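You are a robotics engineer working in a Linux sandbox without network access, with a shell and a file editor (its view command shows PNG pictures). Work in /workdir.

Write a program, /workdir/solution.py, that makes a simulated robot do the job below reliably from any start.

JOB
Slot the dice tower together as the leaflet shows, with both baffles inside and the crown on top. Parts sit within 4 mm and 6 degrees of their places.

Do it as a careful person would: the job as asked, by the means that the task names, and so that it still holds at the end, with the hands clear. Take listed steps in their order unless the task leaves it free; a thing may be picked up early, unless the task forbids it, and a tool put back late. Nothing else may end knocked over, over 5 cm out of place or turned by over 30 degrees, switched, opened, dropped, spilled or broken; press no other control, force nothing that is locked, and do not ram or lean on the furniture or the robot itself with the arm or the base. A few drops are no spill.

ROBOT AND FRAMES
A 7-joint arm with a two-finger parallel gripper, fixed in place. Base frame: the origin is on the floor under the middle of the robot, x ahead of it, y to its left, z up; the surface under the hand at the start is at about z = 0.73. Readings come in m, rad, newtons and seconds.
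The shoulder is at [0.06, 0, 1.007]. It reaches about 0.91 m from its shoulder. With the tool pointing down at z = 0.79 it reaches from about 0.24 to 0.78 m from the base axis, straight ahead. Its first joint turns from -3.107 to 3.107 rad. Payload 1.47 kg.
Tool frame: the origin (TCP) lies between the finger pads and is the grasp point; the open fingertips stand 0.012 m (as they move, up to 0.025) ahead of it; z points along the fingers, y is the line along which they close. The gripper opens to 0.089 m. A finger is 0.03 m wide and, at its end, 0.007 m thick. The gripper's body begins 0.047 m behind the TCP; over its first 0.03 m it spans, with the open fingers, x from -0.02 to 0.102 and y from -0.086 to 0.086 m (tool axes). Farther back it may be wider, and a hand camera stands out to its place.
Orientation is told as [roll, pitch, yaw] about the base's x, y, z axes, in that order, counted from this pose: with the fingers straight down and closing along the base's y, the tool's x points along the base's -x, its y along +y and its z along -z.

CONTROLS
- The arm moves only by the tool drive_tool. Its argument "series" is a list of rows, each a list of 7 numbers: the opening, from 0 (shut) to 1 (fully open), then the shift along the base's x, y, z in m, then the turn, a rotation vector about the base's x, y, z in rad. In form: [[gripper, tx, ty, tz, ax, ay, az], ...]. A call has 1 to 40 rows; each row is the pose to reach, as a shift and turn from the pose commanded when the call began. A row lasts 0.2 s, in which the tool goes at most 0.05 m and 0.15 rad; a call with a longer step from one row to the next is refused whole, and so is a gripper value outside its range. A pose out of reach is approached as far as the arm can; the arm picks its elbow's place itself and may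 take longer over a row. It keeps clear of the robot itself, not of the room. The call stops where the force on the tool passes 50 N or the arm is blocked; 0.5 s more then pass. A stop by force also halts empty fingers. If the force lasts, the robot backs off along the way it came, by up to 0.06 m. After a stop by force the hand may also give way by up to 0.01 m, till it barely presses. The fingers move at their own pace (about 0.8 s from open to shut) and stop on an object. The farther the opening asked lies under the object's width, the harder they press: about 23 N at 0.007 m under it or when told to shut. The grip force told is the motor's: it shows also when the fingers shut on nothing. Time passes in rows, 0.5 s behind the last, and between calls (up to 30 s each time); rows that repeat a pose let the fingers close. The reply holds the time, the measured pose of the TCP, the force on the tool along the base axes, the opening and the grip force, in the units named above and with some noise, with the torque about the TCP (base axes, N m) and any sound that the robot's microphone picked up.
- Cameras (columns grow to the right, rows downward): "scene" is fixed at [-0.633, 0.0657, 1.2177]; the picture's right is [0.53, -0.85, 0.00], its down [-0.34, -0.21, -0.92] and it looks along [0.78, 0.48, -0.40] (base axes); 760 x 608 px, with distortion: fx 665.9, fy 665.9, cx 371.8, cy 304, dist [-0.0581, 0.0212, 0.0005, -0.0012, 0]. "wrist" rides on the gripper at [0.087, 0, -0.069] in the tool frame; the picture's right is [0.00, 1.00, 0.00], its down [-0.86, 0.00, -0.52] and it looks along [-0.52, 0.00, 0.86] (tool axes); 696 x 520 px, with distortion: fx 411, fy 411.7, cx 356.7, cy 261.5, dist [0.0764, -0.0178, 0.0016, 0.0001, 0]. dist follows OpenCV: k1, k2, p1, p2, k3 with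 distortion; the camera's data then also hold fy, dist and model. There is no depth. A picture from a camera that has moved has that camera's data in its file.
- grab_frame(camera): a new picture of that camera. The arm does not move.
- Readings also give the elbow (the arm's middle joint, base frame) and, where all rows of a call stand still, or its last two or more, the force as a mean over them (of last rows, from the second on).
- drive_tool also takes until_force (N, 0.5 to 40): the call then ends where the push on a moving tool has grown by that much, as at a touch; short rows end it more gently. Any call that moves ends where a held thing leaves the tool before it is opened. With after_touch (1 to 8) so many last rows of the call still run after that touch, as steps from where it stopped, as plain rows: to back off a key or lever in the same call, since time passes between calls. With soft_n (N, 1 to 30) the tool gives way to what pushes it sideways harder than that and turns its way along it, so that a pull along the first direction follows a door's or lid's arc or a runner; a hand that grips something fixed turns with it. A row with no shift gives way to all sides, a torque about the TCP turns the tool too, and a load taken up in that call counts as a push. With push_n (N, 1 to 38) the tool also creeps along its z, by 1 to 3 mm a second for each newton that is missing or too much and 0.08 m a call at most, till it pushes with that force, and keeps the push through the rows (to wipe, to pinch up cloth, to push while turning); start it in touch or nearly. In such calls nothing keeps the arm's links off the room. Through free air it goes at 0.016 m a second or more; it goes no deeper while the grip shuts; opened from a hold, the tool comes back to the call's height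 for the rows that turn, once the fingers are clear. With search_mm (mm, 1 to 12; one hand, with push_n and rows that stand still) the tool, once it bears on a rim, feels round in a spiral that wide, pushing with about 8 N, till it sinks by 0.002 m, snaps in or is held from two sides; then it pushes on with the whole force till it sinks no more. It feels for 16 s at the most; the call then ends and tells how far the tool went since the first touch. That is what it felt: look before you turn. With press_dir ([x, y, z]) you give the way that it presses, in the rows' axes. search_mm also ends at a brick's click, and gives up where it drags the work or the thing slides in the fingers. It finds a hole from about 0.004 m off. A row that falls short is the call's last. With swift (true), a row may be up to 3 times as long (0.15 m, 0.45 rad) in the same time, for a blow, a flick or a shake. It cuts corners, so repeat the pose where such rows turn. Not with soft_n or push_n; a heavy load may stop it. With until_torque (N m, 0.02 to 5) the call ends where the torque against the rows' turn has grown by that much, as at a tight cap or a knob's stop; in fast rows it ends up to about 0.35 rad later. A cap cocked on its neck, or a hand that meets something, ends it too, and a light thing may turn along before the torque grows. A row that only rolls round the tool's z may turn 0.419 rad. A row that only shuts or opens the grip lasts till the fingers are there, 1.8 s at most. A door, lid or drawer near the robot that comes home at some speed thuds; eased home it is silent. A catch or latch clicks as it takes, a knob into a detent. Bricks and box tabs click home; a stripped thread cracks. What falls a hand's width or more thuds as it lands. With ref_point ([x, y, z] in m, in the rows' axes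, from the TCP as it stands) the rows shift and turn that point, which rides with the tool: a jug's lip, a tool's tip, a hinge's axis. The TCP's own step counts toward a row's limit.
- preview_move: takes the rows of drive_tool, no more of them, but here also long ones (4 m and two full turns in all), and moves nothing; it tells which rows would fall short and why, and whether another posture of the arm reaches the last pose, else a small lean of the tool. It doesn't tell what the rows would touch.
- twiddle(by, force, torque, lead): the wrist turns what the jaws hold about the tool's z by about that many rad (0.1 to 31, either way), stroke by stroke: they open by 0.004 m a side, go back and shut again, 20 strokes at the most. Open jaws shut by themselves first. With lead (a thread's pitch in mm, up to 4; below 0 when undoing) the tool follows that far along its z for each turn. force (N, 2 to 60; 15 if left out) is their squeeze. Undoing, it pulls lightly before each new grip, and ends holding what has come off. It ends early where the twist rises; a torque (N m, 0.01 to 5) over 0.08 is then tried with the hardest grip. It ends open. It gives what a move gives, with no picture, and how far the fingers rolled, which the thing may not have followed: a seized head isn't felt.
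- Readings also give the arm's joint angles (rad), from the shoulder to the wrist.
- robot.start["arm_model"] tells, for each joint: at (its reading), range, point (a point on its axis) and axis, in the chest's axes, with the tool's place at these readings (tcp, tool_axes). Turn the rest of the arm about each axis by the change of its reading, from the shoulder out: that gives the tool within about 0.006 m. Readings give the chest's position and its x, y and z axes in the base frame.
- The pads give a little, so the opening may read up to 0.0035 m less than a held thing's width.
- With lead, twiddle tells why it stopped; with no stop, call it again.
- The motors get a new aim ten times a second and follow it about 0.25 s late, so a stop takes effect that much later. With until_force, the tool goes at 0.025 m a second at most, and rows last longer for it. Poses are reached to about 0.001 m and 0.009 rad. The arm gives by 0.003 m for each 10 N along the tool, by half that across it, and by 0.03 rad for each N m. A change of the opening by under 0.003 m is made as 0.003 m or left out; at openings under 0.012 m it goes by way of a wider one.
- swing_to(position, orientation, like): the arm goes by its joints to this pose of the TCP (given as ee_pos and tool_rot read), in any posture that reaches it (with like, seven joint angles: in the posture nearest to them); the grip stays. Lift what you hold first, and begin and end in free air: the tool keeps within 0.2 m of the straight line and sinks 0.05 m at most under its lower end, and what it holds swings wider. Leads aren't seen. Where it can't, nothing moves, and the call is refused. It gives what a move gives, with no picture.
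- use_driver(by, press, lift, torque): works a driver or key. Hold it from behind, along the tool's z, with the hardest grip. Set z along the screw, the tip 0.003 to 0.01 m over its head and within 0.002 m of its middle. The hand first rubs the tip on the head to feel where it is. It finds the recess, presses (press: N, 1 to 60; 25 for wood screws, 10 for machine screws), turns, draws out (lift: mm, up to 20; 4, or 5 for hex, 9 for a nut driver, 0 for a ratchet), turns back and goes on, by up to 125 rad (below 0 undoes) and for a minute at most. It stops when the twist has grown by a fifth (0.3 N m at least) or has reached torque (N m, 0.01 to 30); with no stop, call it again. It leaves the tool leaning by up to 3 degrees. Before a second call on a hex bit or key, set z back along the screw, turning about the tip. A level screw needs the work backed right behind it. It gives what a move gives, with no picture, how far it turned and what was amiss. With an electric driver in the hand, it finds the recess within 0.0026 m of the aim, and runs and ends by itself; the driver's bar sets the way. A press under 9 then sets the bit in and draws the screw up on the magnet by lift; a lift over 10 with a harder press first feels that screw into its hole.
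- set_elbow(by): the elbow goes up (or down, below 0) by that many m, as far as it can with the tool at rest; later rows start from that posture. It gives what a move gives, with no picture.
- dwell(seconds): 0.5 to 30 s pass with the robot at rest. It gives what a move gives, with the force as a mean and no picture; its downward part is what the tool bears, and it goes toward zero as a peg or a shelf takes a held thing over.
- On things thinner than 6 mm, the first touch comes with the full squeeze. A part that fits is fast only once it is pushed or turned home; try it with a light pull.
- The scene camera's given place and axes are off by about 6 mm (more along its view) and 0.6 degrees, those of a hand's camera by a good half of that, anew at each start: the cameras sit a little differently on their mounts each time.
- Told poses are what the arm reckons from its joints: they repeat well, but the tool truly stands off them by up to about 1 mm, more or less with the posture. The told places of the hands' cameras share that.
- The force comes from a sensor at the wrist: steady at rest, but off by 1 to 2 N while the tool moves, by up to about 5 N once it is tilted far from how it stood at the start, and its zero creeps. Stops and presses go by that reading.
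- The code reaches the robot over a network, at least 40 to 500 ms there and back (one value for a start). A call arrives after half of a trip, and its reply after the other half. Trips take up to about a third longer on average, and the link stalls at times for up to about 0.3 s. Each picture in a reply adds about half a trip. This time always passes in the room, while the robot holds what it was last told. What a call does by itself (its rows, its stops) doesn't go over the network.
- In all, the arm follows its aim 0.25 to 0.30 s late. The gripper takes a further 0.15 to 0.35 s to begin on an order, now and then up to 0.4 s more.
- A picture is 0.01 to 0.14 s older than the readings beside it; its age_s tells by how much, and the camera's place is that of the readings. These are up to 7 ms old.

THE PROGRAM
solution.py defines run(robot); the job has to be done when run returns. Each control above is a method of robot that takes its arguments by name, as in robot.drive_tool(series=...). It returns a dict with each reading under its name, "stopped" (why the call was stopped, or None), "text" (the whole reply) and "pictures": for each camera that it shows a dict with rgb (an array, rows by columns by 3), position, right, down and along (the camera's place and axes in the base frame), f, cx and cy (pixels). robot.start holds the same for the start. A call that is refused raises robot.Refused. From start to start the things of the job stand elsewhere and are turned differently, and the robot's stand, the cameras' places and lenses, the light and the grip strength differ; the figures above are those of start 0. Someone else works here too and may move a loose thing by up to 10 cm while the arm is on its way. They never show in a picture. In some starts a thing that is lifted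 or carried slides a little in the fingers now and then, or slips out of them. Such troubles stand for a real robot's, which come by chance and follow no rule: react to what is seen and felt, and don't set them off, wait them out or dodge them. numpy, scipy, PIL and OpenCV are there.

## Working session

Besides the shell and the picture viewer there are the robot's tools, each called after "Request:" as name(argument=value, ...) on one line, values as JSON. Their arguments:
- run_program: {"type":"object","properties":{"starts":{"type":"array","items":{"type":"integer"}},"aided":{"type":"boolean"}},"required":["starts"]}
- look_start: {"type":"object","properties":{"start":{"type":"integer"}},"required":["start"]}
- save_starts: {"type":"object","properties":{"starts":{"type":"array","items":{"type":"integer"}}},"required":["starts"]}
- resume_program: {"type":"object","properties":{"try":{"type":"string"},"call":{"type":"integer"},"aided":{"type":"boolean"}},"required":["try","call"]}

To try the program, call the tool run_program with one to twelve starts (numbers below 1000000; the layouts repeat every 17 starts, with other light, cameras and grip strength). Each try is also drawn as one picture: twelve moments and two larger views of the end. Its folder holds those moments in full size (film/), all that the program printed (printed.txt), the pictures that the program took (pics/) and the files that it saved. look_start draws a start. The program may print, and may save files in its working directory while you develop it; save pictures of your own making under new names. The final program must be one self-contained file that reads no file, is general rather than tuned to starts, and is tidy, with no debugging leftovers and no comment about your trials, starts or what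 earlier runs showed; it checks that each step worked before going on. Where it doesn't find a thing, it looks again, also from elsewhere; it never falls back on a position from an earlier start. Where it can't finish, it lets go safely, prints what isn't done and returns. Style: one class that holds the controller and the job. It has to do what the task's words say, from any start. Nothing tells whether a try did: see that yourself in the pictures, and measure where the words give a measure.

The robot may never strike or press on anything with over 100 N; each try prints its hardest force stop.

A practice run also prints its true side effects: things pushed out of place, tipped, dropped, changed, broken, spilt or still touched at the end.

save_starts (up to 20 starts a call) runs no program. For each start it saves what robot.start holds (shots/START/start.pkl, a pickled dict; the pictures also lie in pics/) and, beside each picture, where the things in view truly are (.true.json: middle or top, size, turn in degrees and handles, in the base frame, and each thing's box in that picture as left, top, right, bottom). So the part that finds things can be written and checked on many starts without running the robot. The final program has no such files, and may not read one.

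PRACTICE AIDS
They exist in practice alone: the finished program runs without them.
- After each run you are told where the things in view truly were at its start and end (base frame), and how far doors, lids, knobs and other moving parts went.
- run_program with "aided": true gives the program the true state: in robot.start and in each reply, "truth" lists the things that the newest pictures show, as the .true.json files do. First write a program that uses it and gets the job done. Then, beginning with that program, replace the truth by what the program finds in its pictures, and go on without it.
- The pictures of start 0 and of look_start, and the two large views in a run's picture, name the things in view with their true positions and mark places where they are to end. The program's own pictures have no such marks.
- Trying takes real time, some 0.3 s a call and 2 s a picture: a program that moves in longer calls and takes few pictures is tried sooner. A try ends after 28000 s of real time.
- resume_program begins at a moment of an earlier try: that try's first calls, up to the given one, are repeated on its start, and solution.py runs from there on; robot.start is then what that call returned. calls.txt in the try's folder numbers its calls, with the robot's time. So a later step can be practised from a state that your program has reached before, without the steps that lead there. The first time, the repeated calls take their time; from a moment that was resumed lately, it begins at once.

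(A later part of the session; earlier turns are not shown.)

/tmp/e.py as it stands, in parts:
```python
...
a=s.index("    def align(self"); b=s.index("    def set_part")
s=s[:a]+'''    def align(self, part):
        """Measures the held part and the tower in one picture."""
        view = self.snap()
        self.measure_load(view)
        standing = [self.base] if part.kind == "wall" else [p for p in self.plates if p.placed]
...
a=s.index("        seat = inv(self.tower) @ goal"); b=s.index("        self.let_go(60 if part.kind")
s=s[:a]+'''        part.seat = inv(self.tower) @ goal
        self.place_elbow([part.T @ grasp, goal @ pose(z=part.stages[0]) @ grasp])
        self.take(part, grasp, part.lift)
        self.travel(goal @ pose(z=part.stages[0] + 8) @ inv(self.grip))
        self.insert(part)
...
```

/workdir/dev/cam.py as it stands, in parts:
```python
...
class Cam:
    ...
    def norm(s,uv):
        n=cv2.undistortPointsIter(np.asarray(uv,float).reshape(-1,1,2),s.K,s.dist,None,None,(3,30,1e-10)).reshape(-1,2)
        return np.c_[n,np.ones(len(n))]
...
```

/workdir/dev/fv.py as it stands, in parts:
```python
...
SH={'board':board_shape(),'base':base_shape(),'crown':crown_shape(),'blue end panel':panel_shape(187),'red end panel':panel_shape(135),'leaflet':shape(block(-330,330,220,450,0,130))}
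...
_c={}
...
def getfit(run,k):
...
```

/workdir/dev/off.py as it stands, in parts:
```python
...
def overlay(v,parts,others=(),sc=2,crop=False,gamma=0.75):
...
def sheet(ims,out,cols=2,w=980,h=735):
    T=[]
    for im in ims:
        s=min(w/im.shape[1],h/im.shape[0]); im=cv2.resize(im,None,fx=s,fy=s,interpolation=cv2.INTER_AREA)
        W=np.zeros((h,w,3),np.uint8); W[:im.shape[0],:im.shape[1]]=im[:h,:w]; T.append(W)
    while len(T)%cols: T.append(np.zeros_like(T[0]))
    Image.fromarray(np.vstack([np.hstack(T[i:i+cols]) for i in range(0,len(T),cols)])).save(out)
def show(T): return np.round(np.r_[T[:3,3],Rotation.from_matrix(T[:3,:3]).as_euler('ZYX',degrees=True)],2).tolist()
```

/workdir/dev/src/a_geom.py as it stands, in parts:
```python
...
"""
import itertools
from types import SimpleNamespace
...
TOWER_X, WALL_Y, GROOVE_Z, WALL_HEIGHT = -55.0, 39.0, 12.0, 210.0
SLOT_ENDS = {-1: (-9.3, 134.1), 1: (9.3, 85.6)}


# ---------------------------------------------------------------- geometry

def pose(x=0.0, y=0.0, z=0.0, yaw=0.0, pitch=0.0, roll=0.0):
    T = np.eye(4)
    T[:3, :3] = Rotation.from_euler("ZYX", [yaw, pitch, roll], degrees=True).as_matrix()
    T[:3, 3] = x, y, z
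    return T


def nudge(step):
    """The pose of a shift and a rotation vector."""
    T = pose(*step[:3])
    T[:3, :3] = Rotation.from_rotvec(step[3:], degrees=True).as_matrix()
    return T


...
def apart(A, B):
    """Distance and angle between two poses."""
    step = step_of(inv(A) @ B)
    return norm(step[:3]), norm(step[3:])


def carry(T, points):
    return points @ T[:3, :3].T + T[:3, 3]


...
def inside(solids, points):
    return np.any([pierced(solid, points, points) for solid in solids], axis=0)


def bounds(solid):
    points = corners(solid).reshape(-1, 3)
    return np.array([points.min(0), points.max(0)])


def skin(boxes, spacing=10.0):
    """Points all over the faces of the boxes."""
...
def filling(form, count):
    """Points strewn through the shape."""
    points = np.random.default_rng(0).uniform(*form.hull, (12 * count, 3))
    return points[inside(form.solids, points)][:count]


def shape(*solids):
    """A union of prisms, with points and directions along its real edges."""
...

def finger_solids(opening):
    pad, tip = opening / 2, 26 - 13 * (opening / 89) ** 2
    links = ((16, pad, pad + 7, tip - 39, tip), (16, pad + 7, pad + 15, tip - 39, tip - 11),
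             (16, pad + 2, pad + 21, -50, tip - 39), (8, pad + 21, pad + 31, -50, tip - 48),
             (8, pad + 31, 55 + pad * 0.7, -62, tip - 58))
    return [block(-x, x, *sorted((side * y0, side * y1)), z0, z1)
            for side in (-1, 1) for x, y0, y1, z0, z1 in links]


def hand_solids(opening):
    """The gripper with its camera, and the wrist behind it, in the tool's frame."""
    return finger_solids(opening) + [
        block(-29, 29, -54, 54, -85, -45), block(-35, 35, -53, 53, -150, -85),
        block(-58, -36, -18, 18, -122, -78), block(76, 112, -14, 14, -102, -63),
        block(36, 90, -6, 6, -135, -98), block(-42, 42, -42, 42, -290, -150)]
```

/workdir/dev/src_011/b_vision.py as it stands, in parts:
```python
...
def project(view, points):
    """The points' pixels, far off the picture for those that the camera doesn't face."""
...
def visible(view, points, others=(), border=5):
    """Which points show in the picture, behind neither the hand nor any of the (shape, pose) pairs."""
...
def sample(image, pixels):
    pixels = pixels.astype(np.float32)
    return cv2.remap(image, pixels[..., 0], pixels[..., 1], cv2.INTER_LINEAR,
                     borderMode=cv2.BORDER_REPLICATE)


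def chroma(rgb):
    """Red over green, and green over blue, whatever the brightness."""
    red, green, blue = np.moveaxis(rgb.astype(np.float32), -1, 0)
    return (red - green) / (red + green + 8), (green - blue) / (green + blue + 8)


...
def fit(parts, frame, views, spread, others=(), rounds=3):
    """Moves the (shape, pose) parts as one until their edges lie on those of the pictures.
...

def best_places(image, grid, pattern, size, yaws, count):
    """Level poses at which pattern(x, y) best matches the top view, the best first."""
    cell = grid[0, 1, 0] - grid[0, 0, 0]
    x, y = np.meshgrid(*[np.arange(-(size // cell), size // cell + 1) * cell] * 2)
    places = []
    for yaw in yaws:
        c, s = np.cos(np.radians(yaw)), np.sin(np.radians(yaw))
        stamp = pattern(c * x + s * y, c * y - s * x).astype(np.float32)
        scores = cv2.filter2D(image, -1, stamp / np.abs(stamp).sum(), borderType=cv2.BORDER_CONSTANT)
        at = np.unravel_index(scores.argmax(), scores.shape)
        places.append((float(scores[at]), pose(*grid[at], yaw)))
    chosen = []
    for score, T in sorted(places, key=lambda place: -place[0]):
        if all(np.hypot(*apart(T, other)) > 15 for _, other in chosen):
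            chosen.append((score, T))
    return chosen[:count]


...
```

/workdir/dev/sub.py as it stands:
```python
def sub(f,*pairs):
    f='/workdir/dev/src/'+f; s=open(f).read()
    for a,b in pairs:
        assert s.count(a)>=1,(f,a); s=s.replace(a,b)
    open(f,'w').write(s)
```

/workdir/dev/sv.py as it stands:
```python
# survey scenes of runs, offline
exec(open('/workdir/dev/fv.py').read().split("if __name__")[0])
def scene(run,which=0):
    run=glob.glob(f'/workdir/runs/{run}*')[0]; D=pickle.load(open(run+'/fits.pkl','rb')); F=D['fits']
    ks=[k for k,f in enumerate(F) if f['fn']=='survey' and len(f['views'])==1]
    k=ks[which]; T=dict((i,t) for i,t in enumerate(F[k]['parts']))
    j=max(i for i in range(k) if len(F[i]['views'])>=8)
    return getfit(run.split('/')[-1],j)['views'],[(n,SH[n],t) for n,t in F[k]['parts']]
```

```bash
cd /workdir/dev; cp -r src src_013; python3 - <<'EOF'
from sub import sub
s=open('src/b_vision.py').read()
s+='''

def likeness(rgb, colour, rack):
    """From -1 to 1: how well the pixels match a colour, which is given as it differs from the racks'."""
    red, yellow, dimmest, brightest = colour
    off = np.subtract(chroma(rgb), np.add(chroma(rack), [red, yellow]).reshape(2, 1, 1))
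    light = rgb.sum(-1) / rack.sum()
    match = 3 - 2 * np.hypot(*off) / (0.035 + 0.3 * np.hypot(red, yellow))
    return np.min([match, 12 * (light - dimmest), 12 * (brightest - light)], axis=0).clip(-1, 1)


def silhouette(view, things):
    """The pixels that the (shape, pose) pairs cover."""
    mask = np.zeros(view.rgb.shape[:2], np.uint8)
    for form, T in things:
        for solid in form.solids:
            pixels = project(view, carry(T, skin([bounds(solid)], 30)))
            pixels = pixels[pixels[:, 0] > -1e4]
            if len(pixels):
                cv2.fillConvexPoly(mask, cv2.convexHull(pixels.round().astype(np.int32)), 1)
    return mask > 0


def likely_poses(form, views, masks, frame, count):
    """Poses over the frame's plane, at any tilt, in which the shape fills out what the masks show.

    A mask is positive where a view shows the thing, negative where it doesn't, and 0 where it can't tell.
    """
    low, cell, size = np.array([-440.0, -320.0, -12.0]), 4.0, np.array([220, 160, 68])
    cells = np.moveaxis(np.indices(size), 0, -1).reshape(size[0], -1, 3) * cell + low
    total, weight = 0.0, 1.0
    for view, mask in zip(views, masks):
        value = sample(np.pad(mask.astype(np.float32), 1), project(view, carry(frame, cells)) + 1)
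        total, weight = total + value, weight + np.abs(value)
    volume = np.pad((total / weight).reshape(size), 1, constant_values=-1)
    middle = form.hull.mean(0)
    body = filling(form, 120) - middle
    rim = (filling(form, 600) - middle) * 1.25
    rim = rim[~inside(form.solids, rim + middle) & (np.abs(rim + middle - middle) < 1e9).all(1)]
    rim = rim[~inside(form.solids, (rim * [1, 0.8, 1]) + middle)][:80]

    def merit(centres, turns):
        points = np.vstack([body, rim]) @ turns.as_matrix().transpose(0, 2, 1) + centres[:, None]
        values = volume[tuple(np.moveaxis(np.rint((points - low) / cell + 1).clip(0, size + 1).astype(int), -1, 0))]
        return values[:, :len(body)].mean(1) - 0.5 * values[:, len(body):].mean(1).clip(-1, None)

    random = np.random.default_rng(0)
    odds = (total / weight).clip(0.01, None).ravel().astype(float) ** 6
    centres = cells.reshape(-1, 3)[random.choice(len(odds), 2400, p=odds / odds.sum())]
    turns = Rotation.from_euler("ZYX", random.uniform(0, 360, (len(centres), 3)).round() // [1, 90, 90] * [1, 90, 90], degrees=True)
    merits = merit(centres, turns)
    for keep, rounds, scale in ((1200, 12, 14), (400, 30, 7), (100, 60, 3), (40, 80, 1.2)):
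        best = np.argsort(-merits)[:keep]
        centres, turns, merits = centres[best], turns[best], merits[best]
        for _ in range(rounds):
            steps = random.normal(0, scale, (keep, 6)) * (random.random((keep, 6)) < 0.6)
            flips = np.eye(4, 3)[random.choice(4, keep, p=[0.04, 0.04, 0.04, 0.88])] * 180
            tried = centres + steps[:, :3], turns * Rotation.from_rotvec(flips, degrees=True) * Rotation.from_rotvec(steps[:, 3:], degrees=True)
            new = merit(*tried)
            better = new > merits
            centres[better], turns[better], merits[better] = tried[0][better], tried[1][better], new[better]
    chosen = []
    for index in np.argsort(-merits):
        T = frame @ nudge(np.r_[centres[index], turns[index].as_rotvec(degrees=True)]) @ pose(*-middle)
        if all(np.hypot(*apart(T, other)) > 10 for _, other in chosen):
            chosen.append((merits[index], T))
    return chosen[:count]
'''
open('src/b_vision.py','w').write(s)
EOF
cat > se.py <<'EOF'
import sys
exec(open('/workdir/dev/sv.py').read())
COL={'wall':(0.07,0.125,0.36,1.25),'baffle':(0.09,0.38,0.15,1.3),'blue':(-0.19,-0.28,0.1,1.2),'red':(0.39,0.03,0.1,1.1),'base':(0.10,0.07,0.03,0.6),'crown':(0.10,0.07,0.03,0.6)}
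def rackcol(V,B,al):
    racks=carry(B,np.array([[x,y,16.] for x in(-175,175) for y in range(-140,60,10)]))
    return np.median(np.vstack([sample(v.rgb,project(v,racks[None]))[0][visible(v,racks,al)] for v in V]),0)
def go(V,B,name,form,others,show_=True):
    key=[k for k in COL if k in name][0]; t=time.time(); rack=rackcol(V,B,[(s,T) for n,s,T in others]); masks=[]
    for v in V:
        m=likeness(cv2.GaussianBlur(v.rgb,None,1.2).astype(np.float32),COL[key],rack)
        m[silhouette(v,[(s,T) for n,s,T in others if n not in('board','leaflet')]+v.riders)&(m<0)]=0
        m[silhouette(v,[(s,T) for n,s,T in others if any(k in n and COL[k]==COL[key] for k in COL)])]=0
        masks.append(m)
    C=likely_poses(form,V,masks,B,5); t1=time.time()-t; R=[]
    for sc,T in C:
        for _ in range(2):
            r=fit([(form,T)],T@pose(*form.hull.mean(0)),V,(3,3,3,3,3,3),[(s,T) for n,s,T in others]); T=r.motion@T
        R.append((r.share,sc,r.count,T))
    if show_:
        for r in R: print('  %.2f %.2f %d'%r[:3],show(r[3]))
        T=max(R,key=lambda r:r[0])[3]
        sheet([overlay(v,[(form,T)],[(s,T) for n,s,T in others],sc=1) for v in V[:4]]+[np.dstack([(127+127*m).astype(np.uint8)]*3) for m in masks[:4]],'/workdir/pics/a.png',4,480,360)
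    return R,t1,time.time()-t
if __name__=='__main__':
    f=getfit('013_start19',272); F=_c[glob.glob('/workdir/runs/013_start19')[0]]['fits'][272]
    oth=[(n,SH[n],T) for n,T in F['others'] if n]
    print([n for n,_,_ in oth]); B=oth[0][2]
    print(go(f['views'],B,'blue',SH['blue end panel'],oth)[1:])
EOF
python3 se.py
```

```text
['board', 'base', 'second side wall', 'second side wall', 'lower baffle', 'lower baffle', 'red end panel', 'crown', 'leaflet']
  0.74 1.07 1420 [23.28, 591.25, 841.55, -94.13, 2.0, -62.8]
  0.48 0.99 1443 [21.41, 591.6, 844.23, -92.06, 5.83, -62.03]
  0.28 0.97 1103 [-119.51, 611.88, 727.17, 95.12, -13.76, -145.98]
  0.30 0.96 1419 [26.63, 589.45, 848.87, -87.82, 15.47, -63.18]
  0.15 0.95 1154 [18.46, 554.09, 758.25, -117.95, -68.31, -90.47]
(2.480781078338623, 5.3040995597839355)
```

View /workdir/pics/a.png

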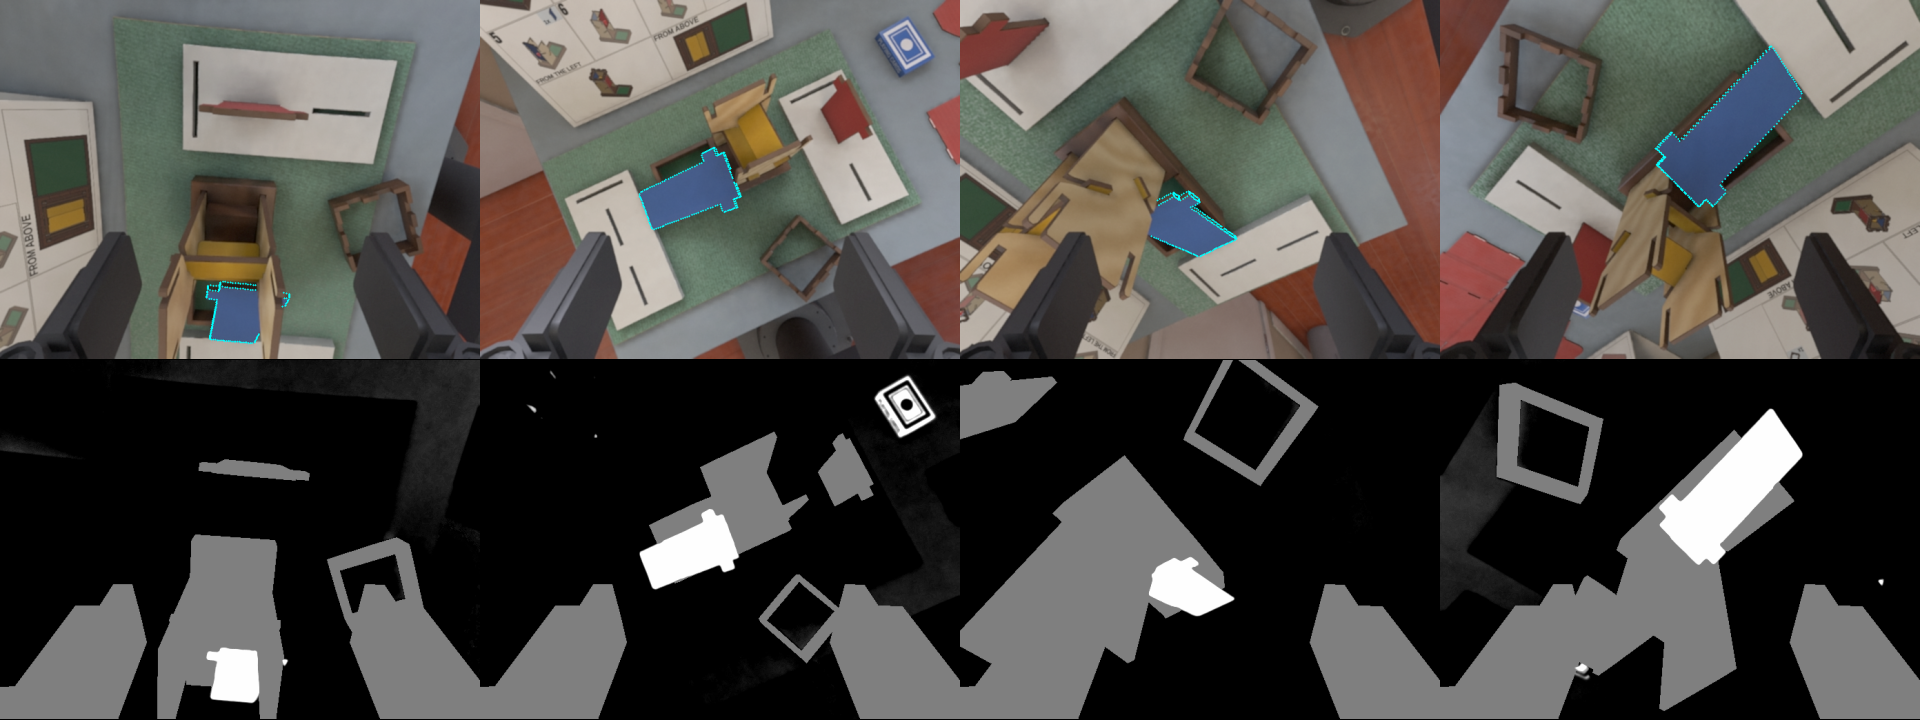

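```bash
cd /workdir/dev; cat > se2.py <<'EOF'
exec(open('/workdir/dev/se.py').read().split("if __name__")[0])
for run in sys.argv[1:]:
    V,P=scene(run); out=[]
    for i,(n,s,T) in enumerate(P):
        if n=='board' or i in(3,5): continue
        oth=[p for j,p in enumerate(P) if j!=i and not(n=='base' and p[0]=='crown')]
        R,t1,t=go(V,P[0][2],n,s,oth,False); k=max(range(len(R)),key=lambda k:R[k][0]); r=R[k]
        err=min(norm(carry(r[3]@pose(yaw=y),s.hull)-carry(T,s.hull),axis=1).max() for y in((0,) if n in('base',) or 'wall' in n else (0,180)))
        out.append('%s #%d %.2f/%.2f e%.0f'%(n.split()[-1][:4] if 'panel' not in n else n[:3],k,r[0],r[1],err))
    print(run,' | '.join(out),flush=True)
EOF
(python3 se2.py 013_start17 013_start18 013_start19 013_start20 & python3 se2.py 013_start21 013_start22 013_start23 013_start24; wait)
```

```text
013_start21 base #3 0.42/0.72 e23 | wall #0 0.81/0.89 e0 | baff #2 0.58/0.78 e477 | blu #3 0.81/0.68 e1 | red #1 0.76/0.88 e0 | crow #3 0.40/0.51 e521
013_start17 base #2 0.74/0.77 e1 | wall #0 0.78/0.95 e0 | baff #2 0.42/0.81 e448 | blu #0 0.78/0.89 e1 | red #2 0.25/0.82 e658 | crow #2 0.35/0.54 e446
013_start18 base #4 0.23/0.73 e100 | wall #2 0.79/0.88 e0 | baff #2 0.27/0.74 e432 | blu #0 0.74/0.86 e1 | red #0 0.72/0.90 e1 | crow #0 0.46/0.92 e104
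013_start22 base #4 0.28/0.75 e24 | wall #4 0.77/0.87 e0 | baff #3 0.40/0.83 e447 | blu #0 0.64/0.77 e2 | red #0 0.72/0.87 e1 | crow #0 0.78/1.15 e0
013_start19 base #4 0.39/0.73 e352 | wall #1 0.80/0.95 e0 | baff #1 0.35/0.86 e461 | blu #0 0.76/0.83 e1 | red #2 0.22/0.84 e650 | crow #0 0.78/1.09 e0
013_start23 base #2 0.32/0.77 e158 | wall #0 0.82/0.92 e0 | baff #0 0.44/0.84 e497 | blu #3 0.88/0.71 e1 | red #3 0.30/0.83 e640 | crow #0 0.58/1.01 e103
013_start20 base #1 0.19/0.79 e103 | wall #3 0.83/0.87 e1 | baff #0 0.32/0.85 e506 | blu #2 0.77/0.84 e1 | red #4 0.15/0.80 e584 | crow #0 0.49/1.00 e104
013_start24 base #2 0.24/0.75 e138 | wall #0 0.82/0.92 e0 | baff #2 0.54/0.77 e437 | blu #2 0.82/0.75 e2 | red #3 0.13/0.86 e593 | crow #4 0.58/0.58 e477
```

```bash
cd /workdir/dev; python3 - <<'EOF'
s=open('src/b_vision.py').read()
s=s[:s.index('def likely_poses')]+'''def likely_poses(form, views, masks, board, count):
    """Poses on and about the board, at any tilt, in which the shape fills out what the masks show.

    A mask is positive where a view shows the thing, negative where it doesn't, and 0 where it can't tell.
    """
    low, cell, size = np.array([-440.0, -320.0, -12.0]), 4.0, np.array([220, 160, 68])
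    cells = np.moveaxis(np.indices(size), 0, -1).reshape(size[0], -1, 3) * cell + low
    total, weight = 0.0, 1.0
    for view, mask in zip(views, masks):
        value = sample(np.pad(mask.astype(np.float32), 1), project(view, carry(board, cells)) + 1)
        total, weight = total + value, weight + np.abs(value)
    volume = np.pad((total / weight).reshape(size), 1, constant_values=-1)
    middle = form.hull.mean(0)
    body = filling(form, 120) - middle
    rim = (filling(form, 600) - middle) * np.where(np.ptp(form.hull, axis=0) > 10, 1.25, 1)
    points = np.vstack([body, rim[~inside(form.solids, rim + middle)][:80]])

    def remoteness(centres):
        return norm((np.abs(centres[..., :2]) - [280, 160]).clip(0), axis=-1) / 400

    def merit(centres, turns):
        at = (points @ turns.as_matrix().transpose(0, 2, 1) + centres[:, None] - low) / cell + 1
        values = volume[tuple(np.moveaxis(np.rint(at).clip(0, size + 1).astype(int), -1, 0))]
        return values[:, :len(body)].mean(1) - 0.5 * values[:, len(body):].mean(1) - remoteness(centres)

    random = np.random.default_rng(0)
    odds = (total / weight - remoteness(cells)).clip(0.01).ravel() ** 5
    centres = cells.reshape(-1, 3)[random.choice(len(odds), 3000, p=odds / odds.sum())]
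    angles = random.uniform(0, 360, centres.shape)
    turns = Rotation.from_euler("ZYX", angles - angles % [1, 90, 90], degrees=True)
    flips = Rotation.from_rotvec([[0, 0, 0], [180, 0, 0], [0, 180, 0], [0, 0, 180], [0, 0, 90]], degrees=True)
    merits = merit(centres, turns)
    for keep, rounds, scale in ((1500, 15, 14), (500, 30, 7), (150, 60, 3), (80, 80, 1.2)):
        best = np.argsort(-merits)[:keep]
        centres, turns, merits = centres[best], turns[best], merits[best]
        for _ in range(rounds):
            steps = random.normal(0, scale, (keep, 6)) * (random.random((keep, 6)) < 0.6)
            moved = centres + steps[:, :3]
            turned = (turns * flips[random.choice(5, keep, p=[0.84, 0.04, 0.04, 0.04, 0.04])]
                      * Rotation.from_rotvec(steps[:, 3:], degrees=True))
            new = merit(moved, turned)
            better = new > merits
            centres[better], turns[better], merits[better] = moved[better], turned[better], new[better]
    poses = [board @ nudge(np.r_[centre, turn.as_rotvec(degrees=True)]) @ pose(*-middle)
             for centre, turn in zip(centres, turns)]
    return distinct(zip(merits, poses), count)
'''
s=s.replace('''    chosen = []
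    for score, T in sorted(places, key=lambda place: -place[0]):
        if all(np.hypot(*apart(T, other)) > 15 for _, other in chosen):
            chosen.append((score, T))
    return chosen[:count]
''','''    return distinct(places, count)
''')
s=s.replace('''def best_places(''','''def distinct(scored, count):
    """The best of the (score, pose) pairs that differ from one another."""
    chosen = []
    for score, T in sorted(scored, key=lambda pair: -pair[0]):
        if all(np.hypot(*apart(T, other)) > 15 for _, other in chosen):
            chosen.append((score, T))
    return chosen[:count]


def best_places(''')
open('src/b_vision.py','w').write(s)
s=open('src/a_geom.py').read()
s=s.replace('''def finger_solids(opening):
    pad, tip = opening / 2, 26 - 13 * (opening / 89) ** 2
''','''def fingertip(opening):
    """How far the fingertips stand ahead of the tool's origin."""
    return 26 - 13 * (opening / 89) ** 2


def finger_solids(opening):
    pad, tip = opening / 2, fingertip(opening)
''')
s+='''

@functools.cache
def hand_points(opening):
    return skin([bounds(solid) for solid in hand_solids(opening)], 11)
'''
s=s.replace('import itertools','import functools\nimport itertools')
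s=s.replace('''SLOT_ENDS = {-1: (-9.3, 134.1), 1: (9.3, 85.6)}
''','''SLOT_ENDS = {-1: (-9.3, 134.1), 1: (9.3, 85.6)}
# Chroma as it differs from that of the racks, and the range of brightness as a share of theirs.
BIRCH, WALNUT, YELLOW = (0.07, 0.125, 0.36, 1.25), (0.10, 0.07, 0.03, 0.6), (0.09, 0.38, 0.15, 1.3)
BLUE, RED = (-0.19, -0.28, 0.1, 1.2), (0.39, 0.03, 0.1, 1.1)
''')
open('src/a_geom.py','w').write(s)
EOF
python3 --version; sed -i 's/likely_poses(form,V,masks,B,5)/likely_poses(form,V,masks,B,8)/' se.py
(python3 se2.py 013_start17 013_start18 013_start19 013_start20 & python3 se2.py 013_start21 013_start22 013_start23 013_start24; wait)
```

```text
Python 3.13.15
013_start17 base #3 0.24/0.65 e90 | wall #0 0.78/0.93 e0 | baff #5 0.86/0.63 e0 | blu #0 0.79/0.89 e0 | red #0 0.75/0.84 e1 | crow #1 0.33/0.51 e414
013_start21 base #3 0.35/0.61 e178 | wall #0 0.80/0.88 e0 | baff #4 0.81/0.60 e0 | blu #0 0.81/0.70 e1 | red #2 0.81/0.84 e0 | crow #1 0.83/0.99 e0
013_start18 base #2 0.21/0.64 e250 | wall #0 0.79/0.93 e0 | baff #1 0.80/0.66 e1 | blu #1 0.73/0.81 e1 | red #1 0.73/0.89 e1 | crow #0 0.78/1.04 e0
013_start22 base #6 0.27/0.63 e185 | wall #0 0.76/0.93 e0 | baff #0 0.80/0.65 e2 | blu #1 0.67/0.79 e2 | red #2 0.72/0.78 e1 | crow #1 0.78/1.10 e0
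013_start19 base #1 0.22/0.65 e226 | wall #3 0.80/0.84 e0 | baff #0 0.37/0.67 e462 | blu #0 0.76/0.84 e1 | red #1 0.79/0.83 e1 | crow #0 0.78/1.08 e0
013_start23 base #7 0.30/0.64 e81 | wall #4 0.82/0.82 e0 | baff #0 0.42/0.66 e496 | blu #7 0.87/0.66 e1 | red #1 0.82/0.87 e1 | crow #5 0.35/0.47 e347
013_start20 base #7 0.29/0.63 e188 | wall #1 0.83/0.86 e1 | baff #1 0.80/0.68 e4 | blu #0 0.78/0.85 e1 | red #3 0.79/0.78 e0 | crow #1 0.83/1.05 e0
013_start24 base #1 0.31/0.64 e198 | wall #3 0.66/0.82 e8 | baff #2 0.87/0.62 e1 | blu #0 0.80/0.79 e1 | red #0 0.83/0.90 e1 | crow #1 0.40/0.47 e270
```

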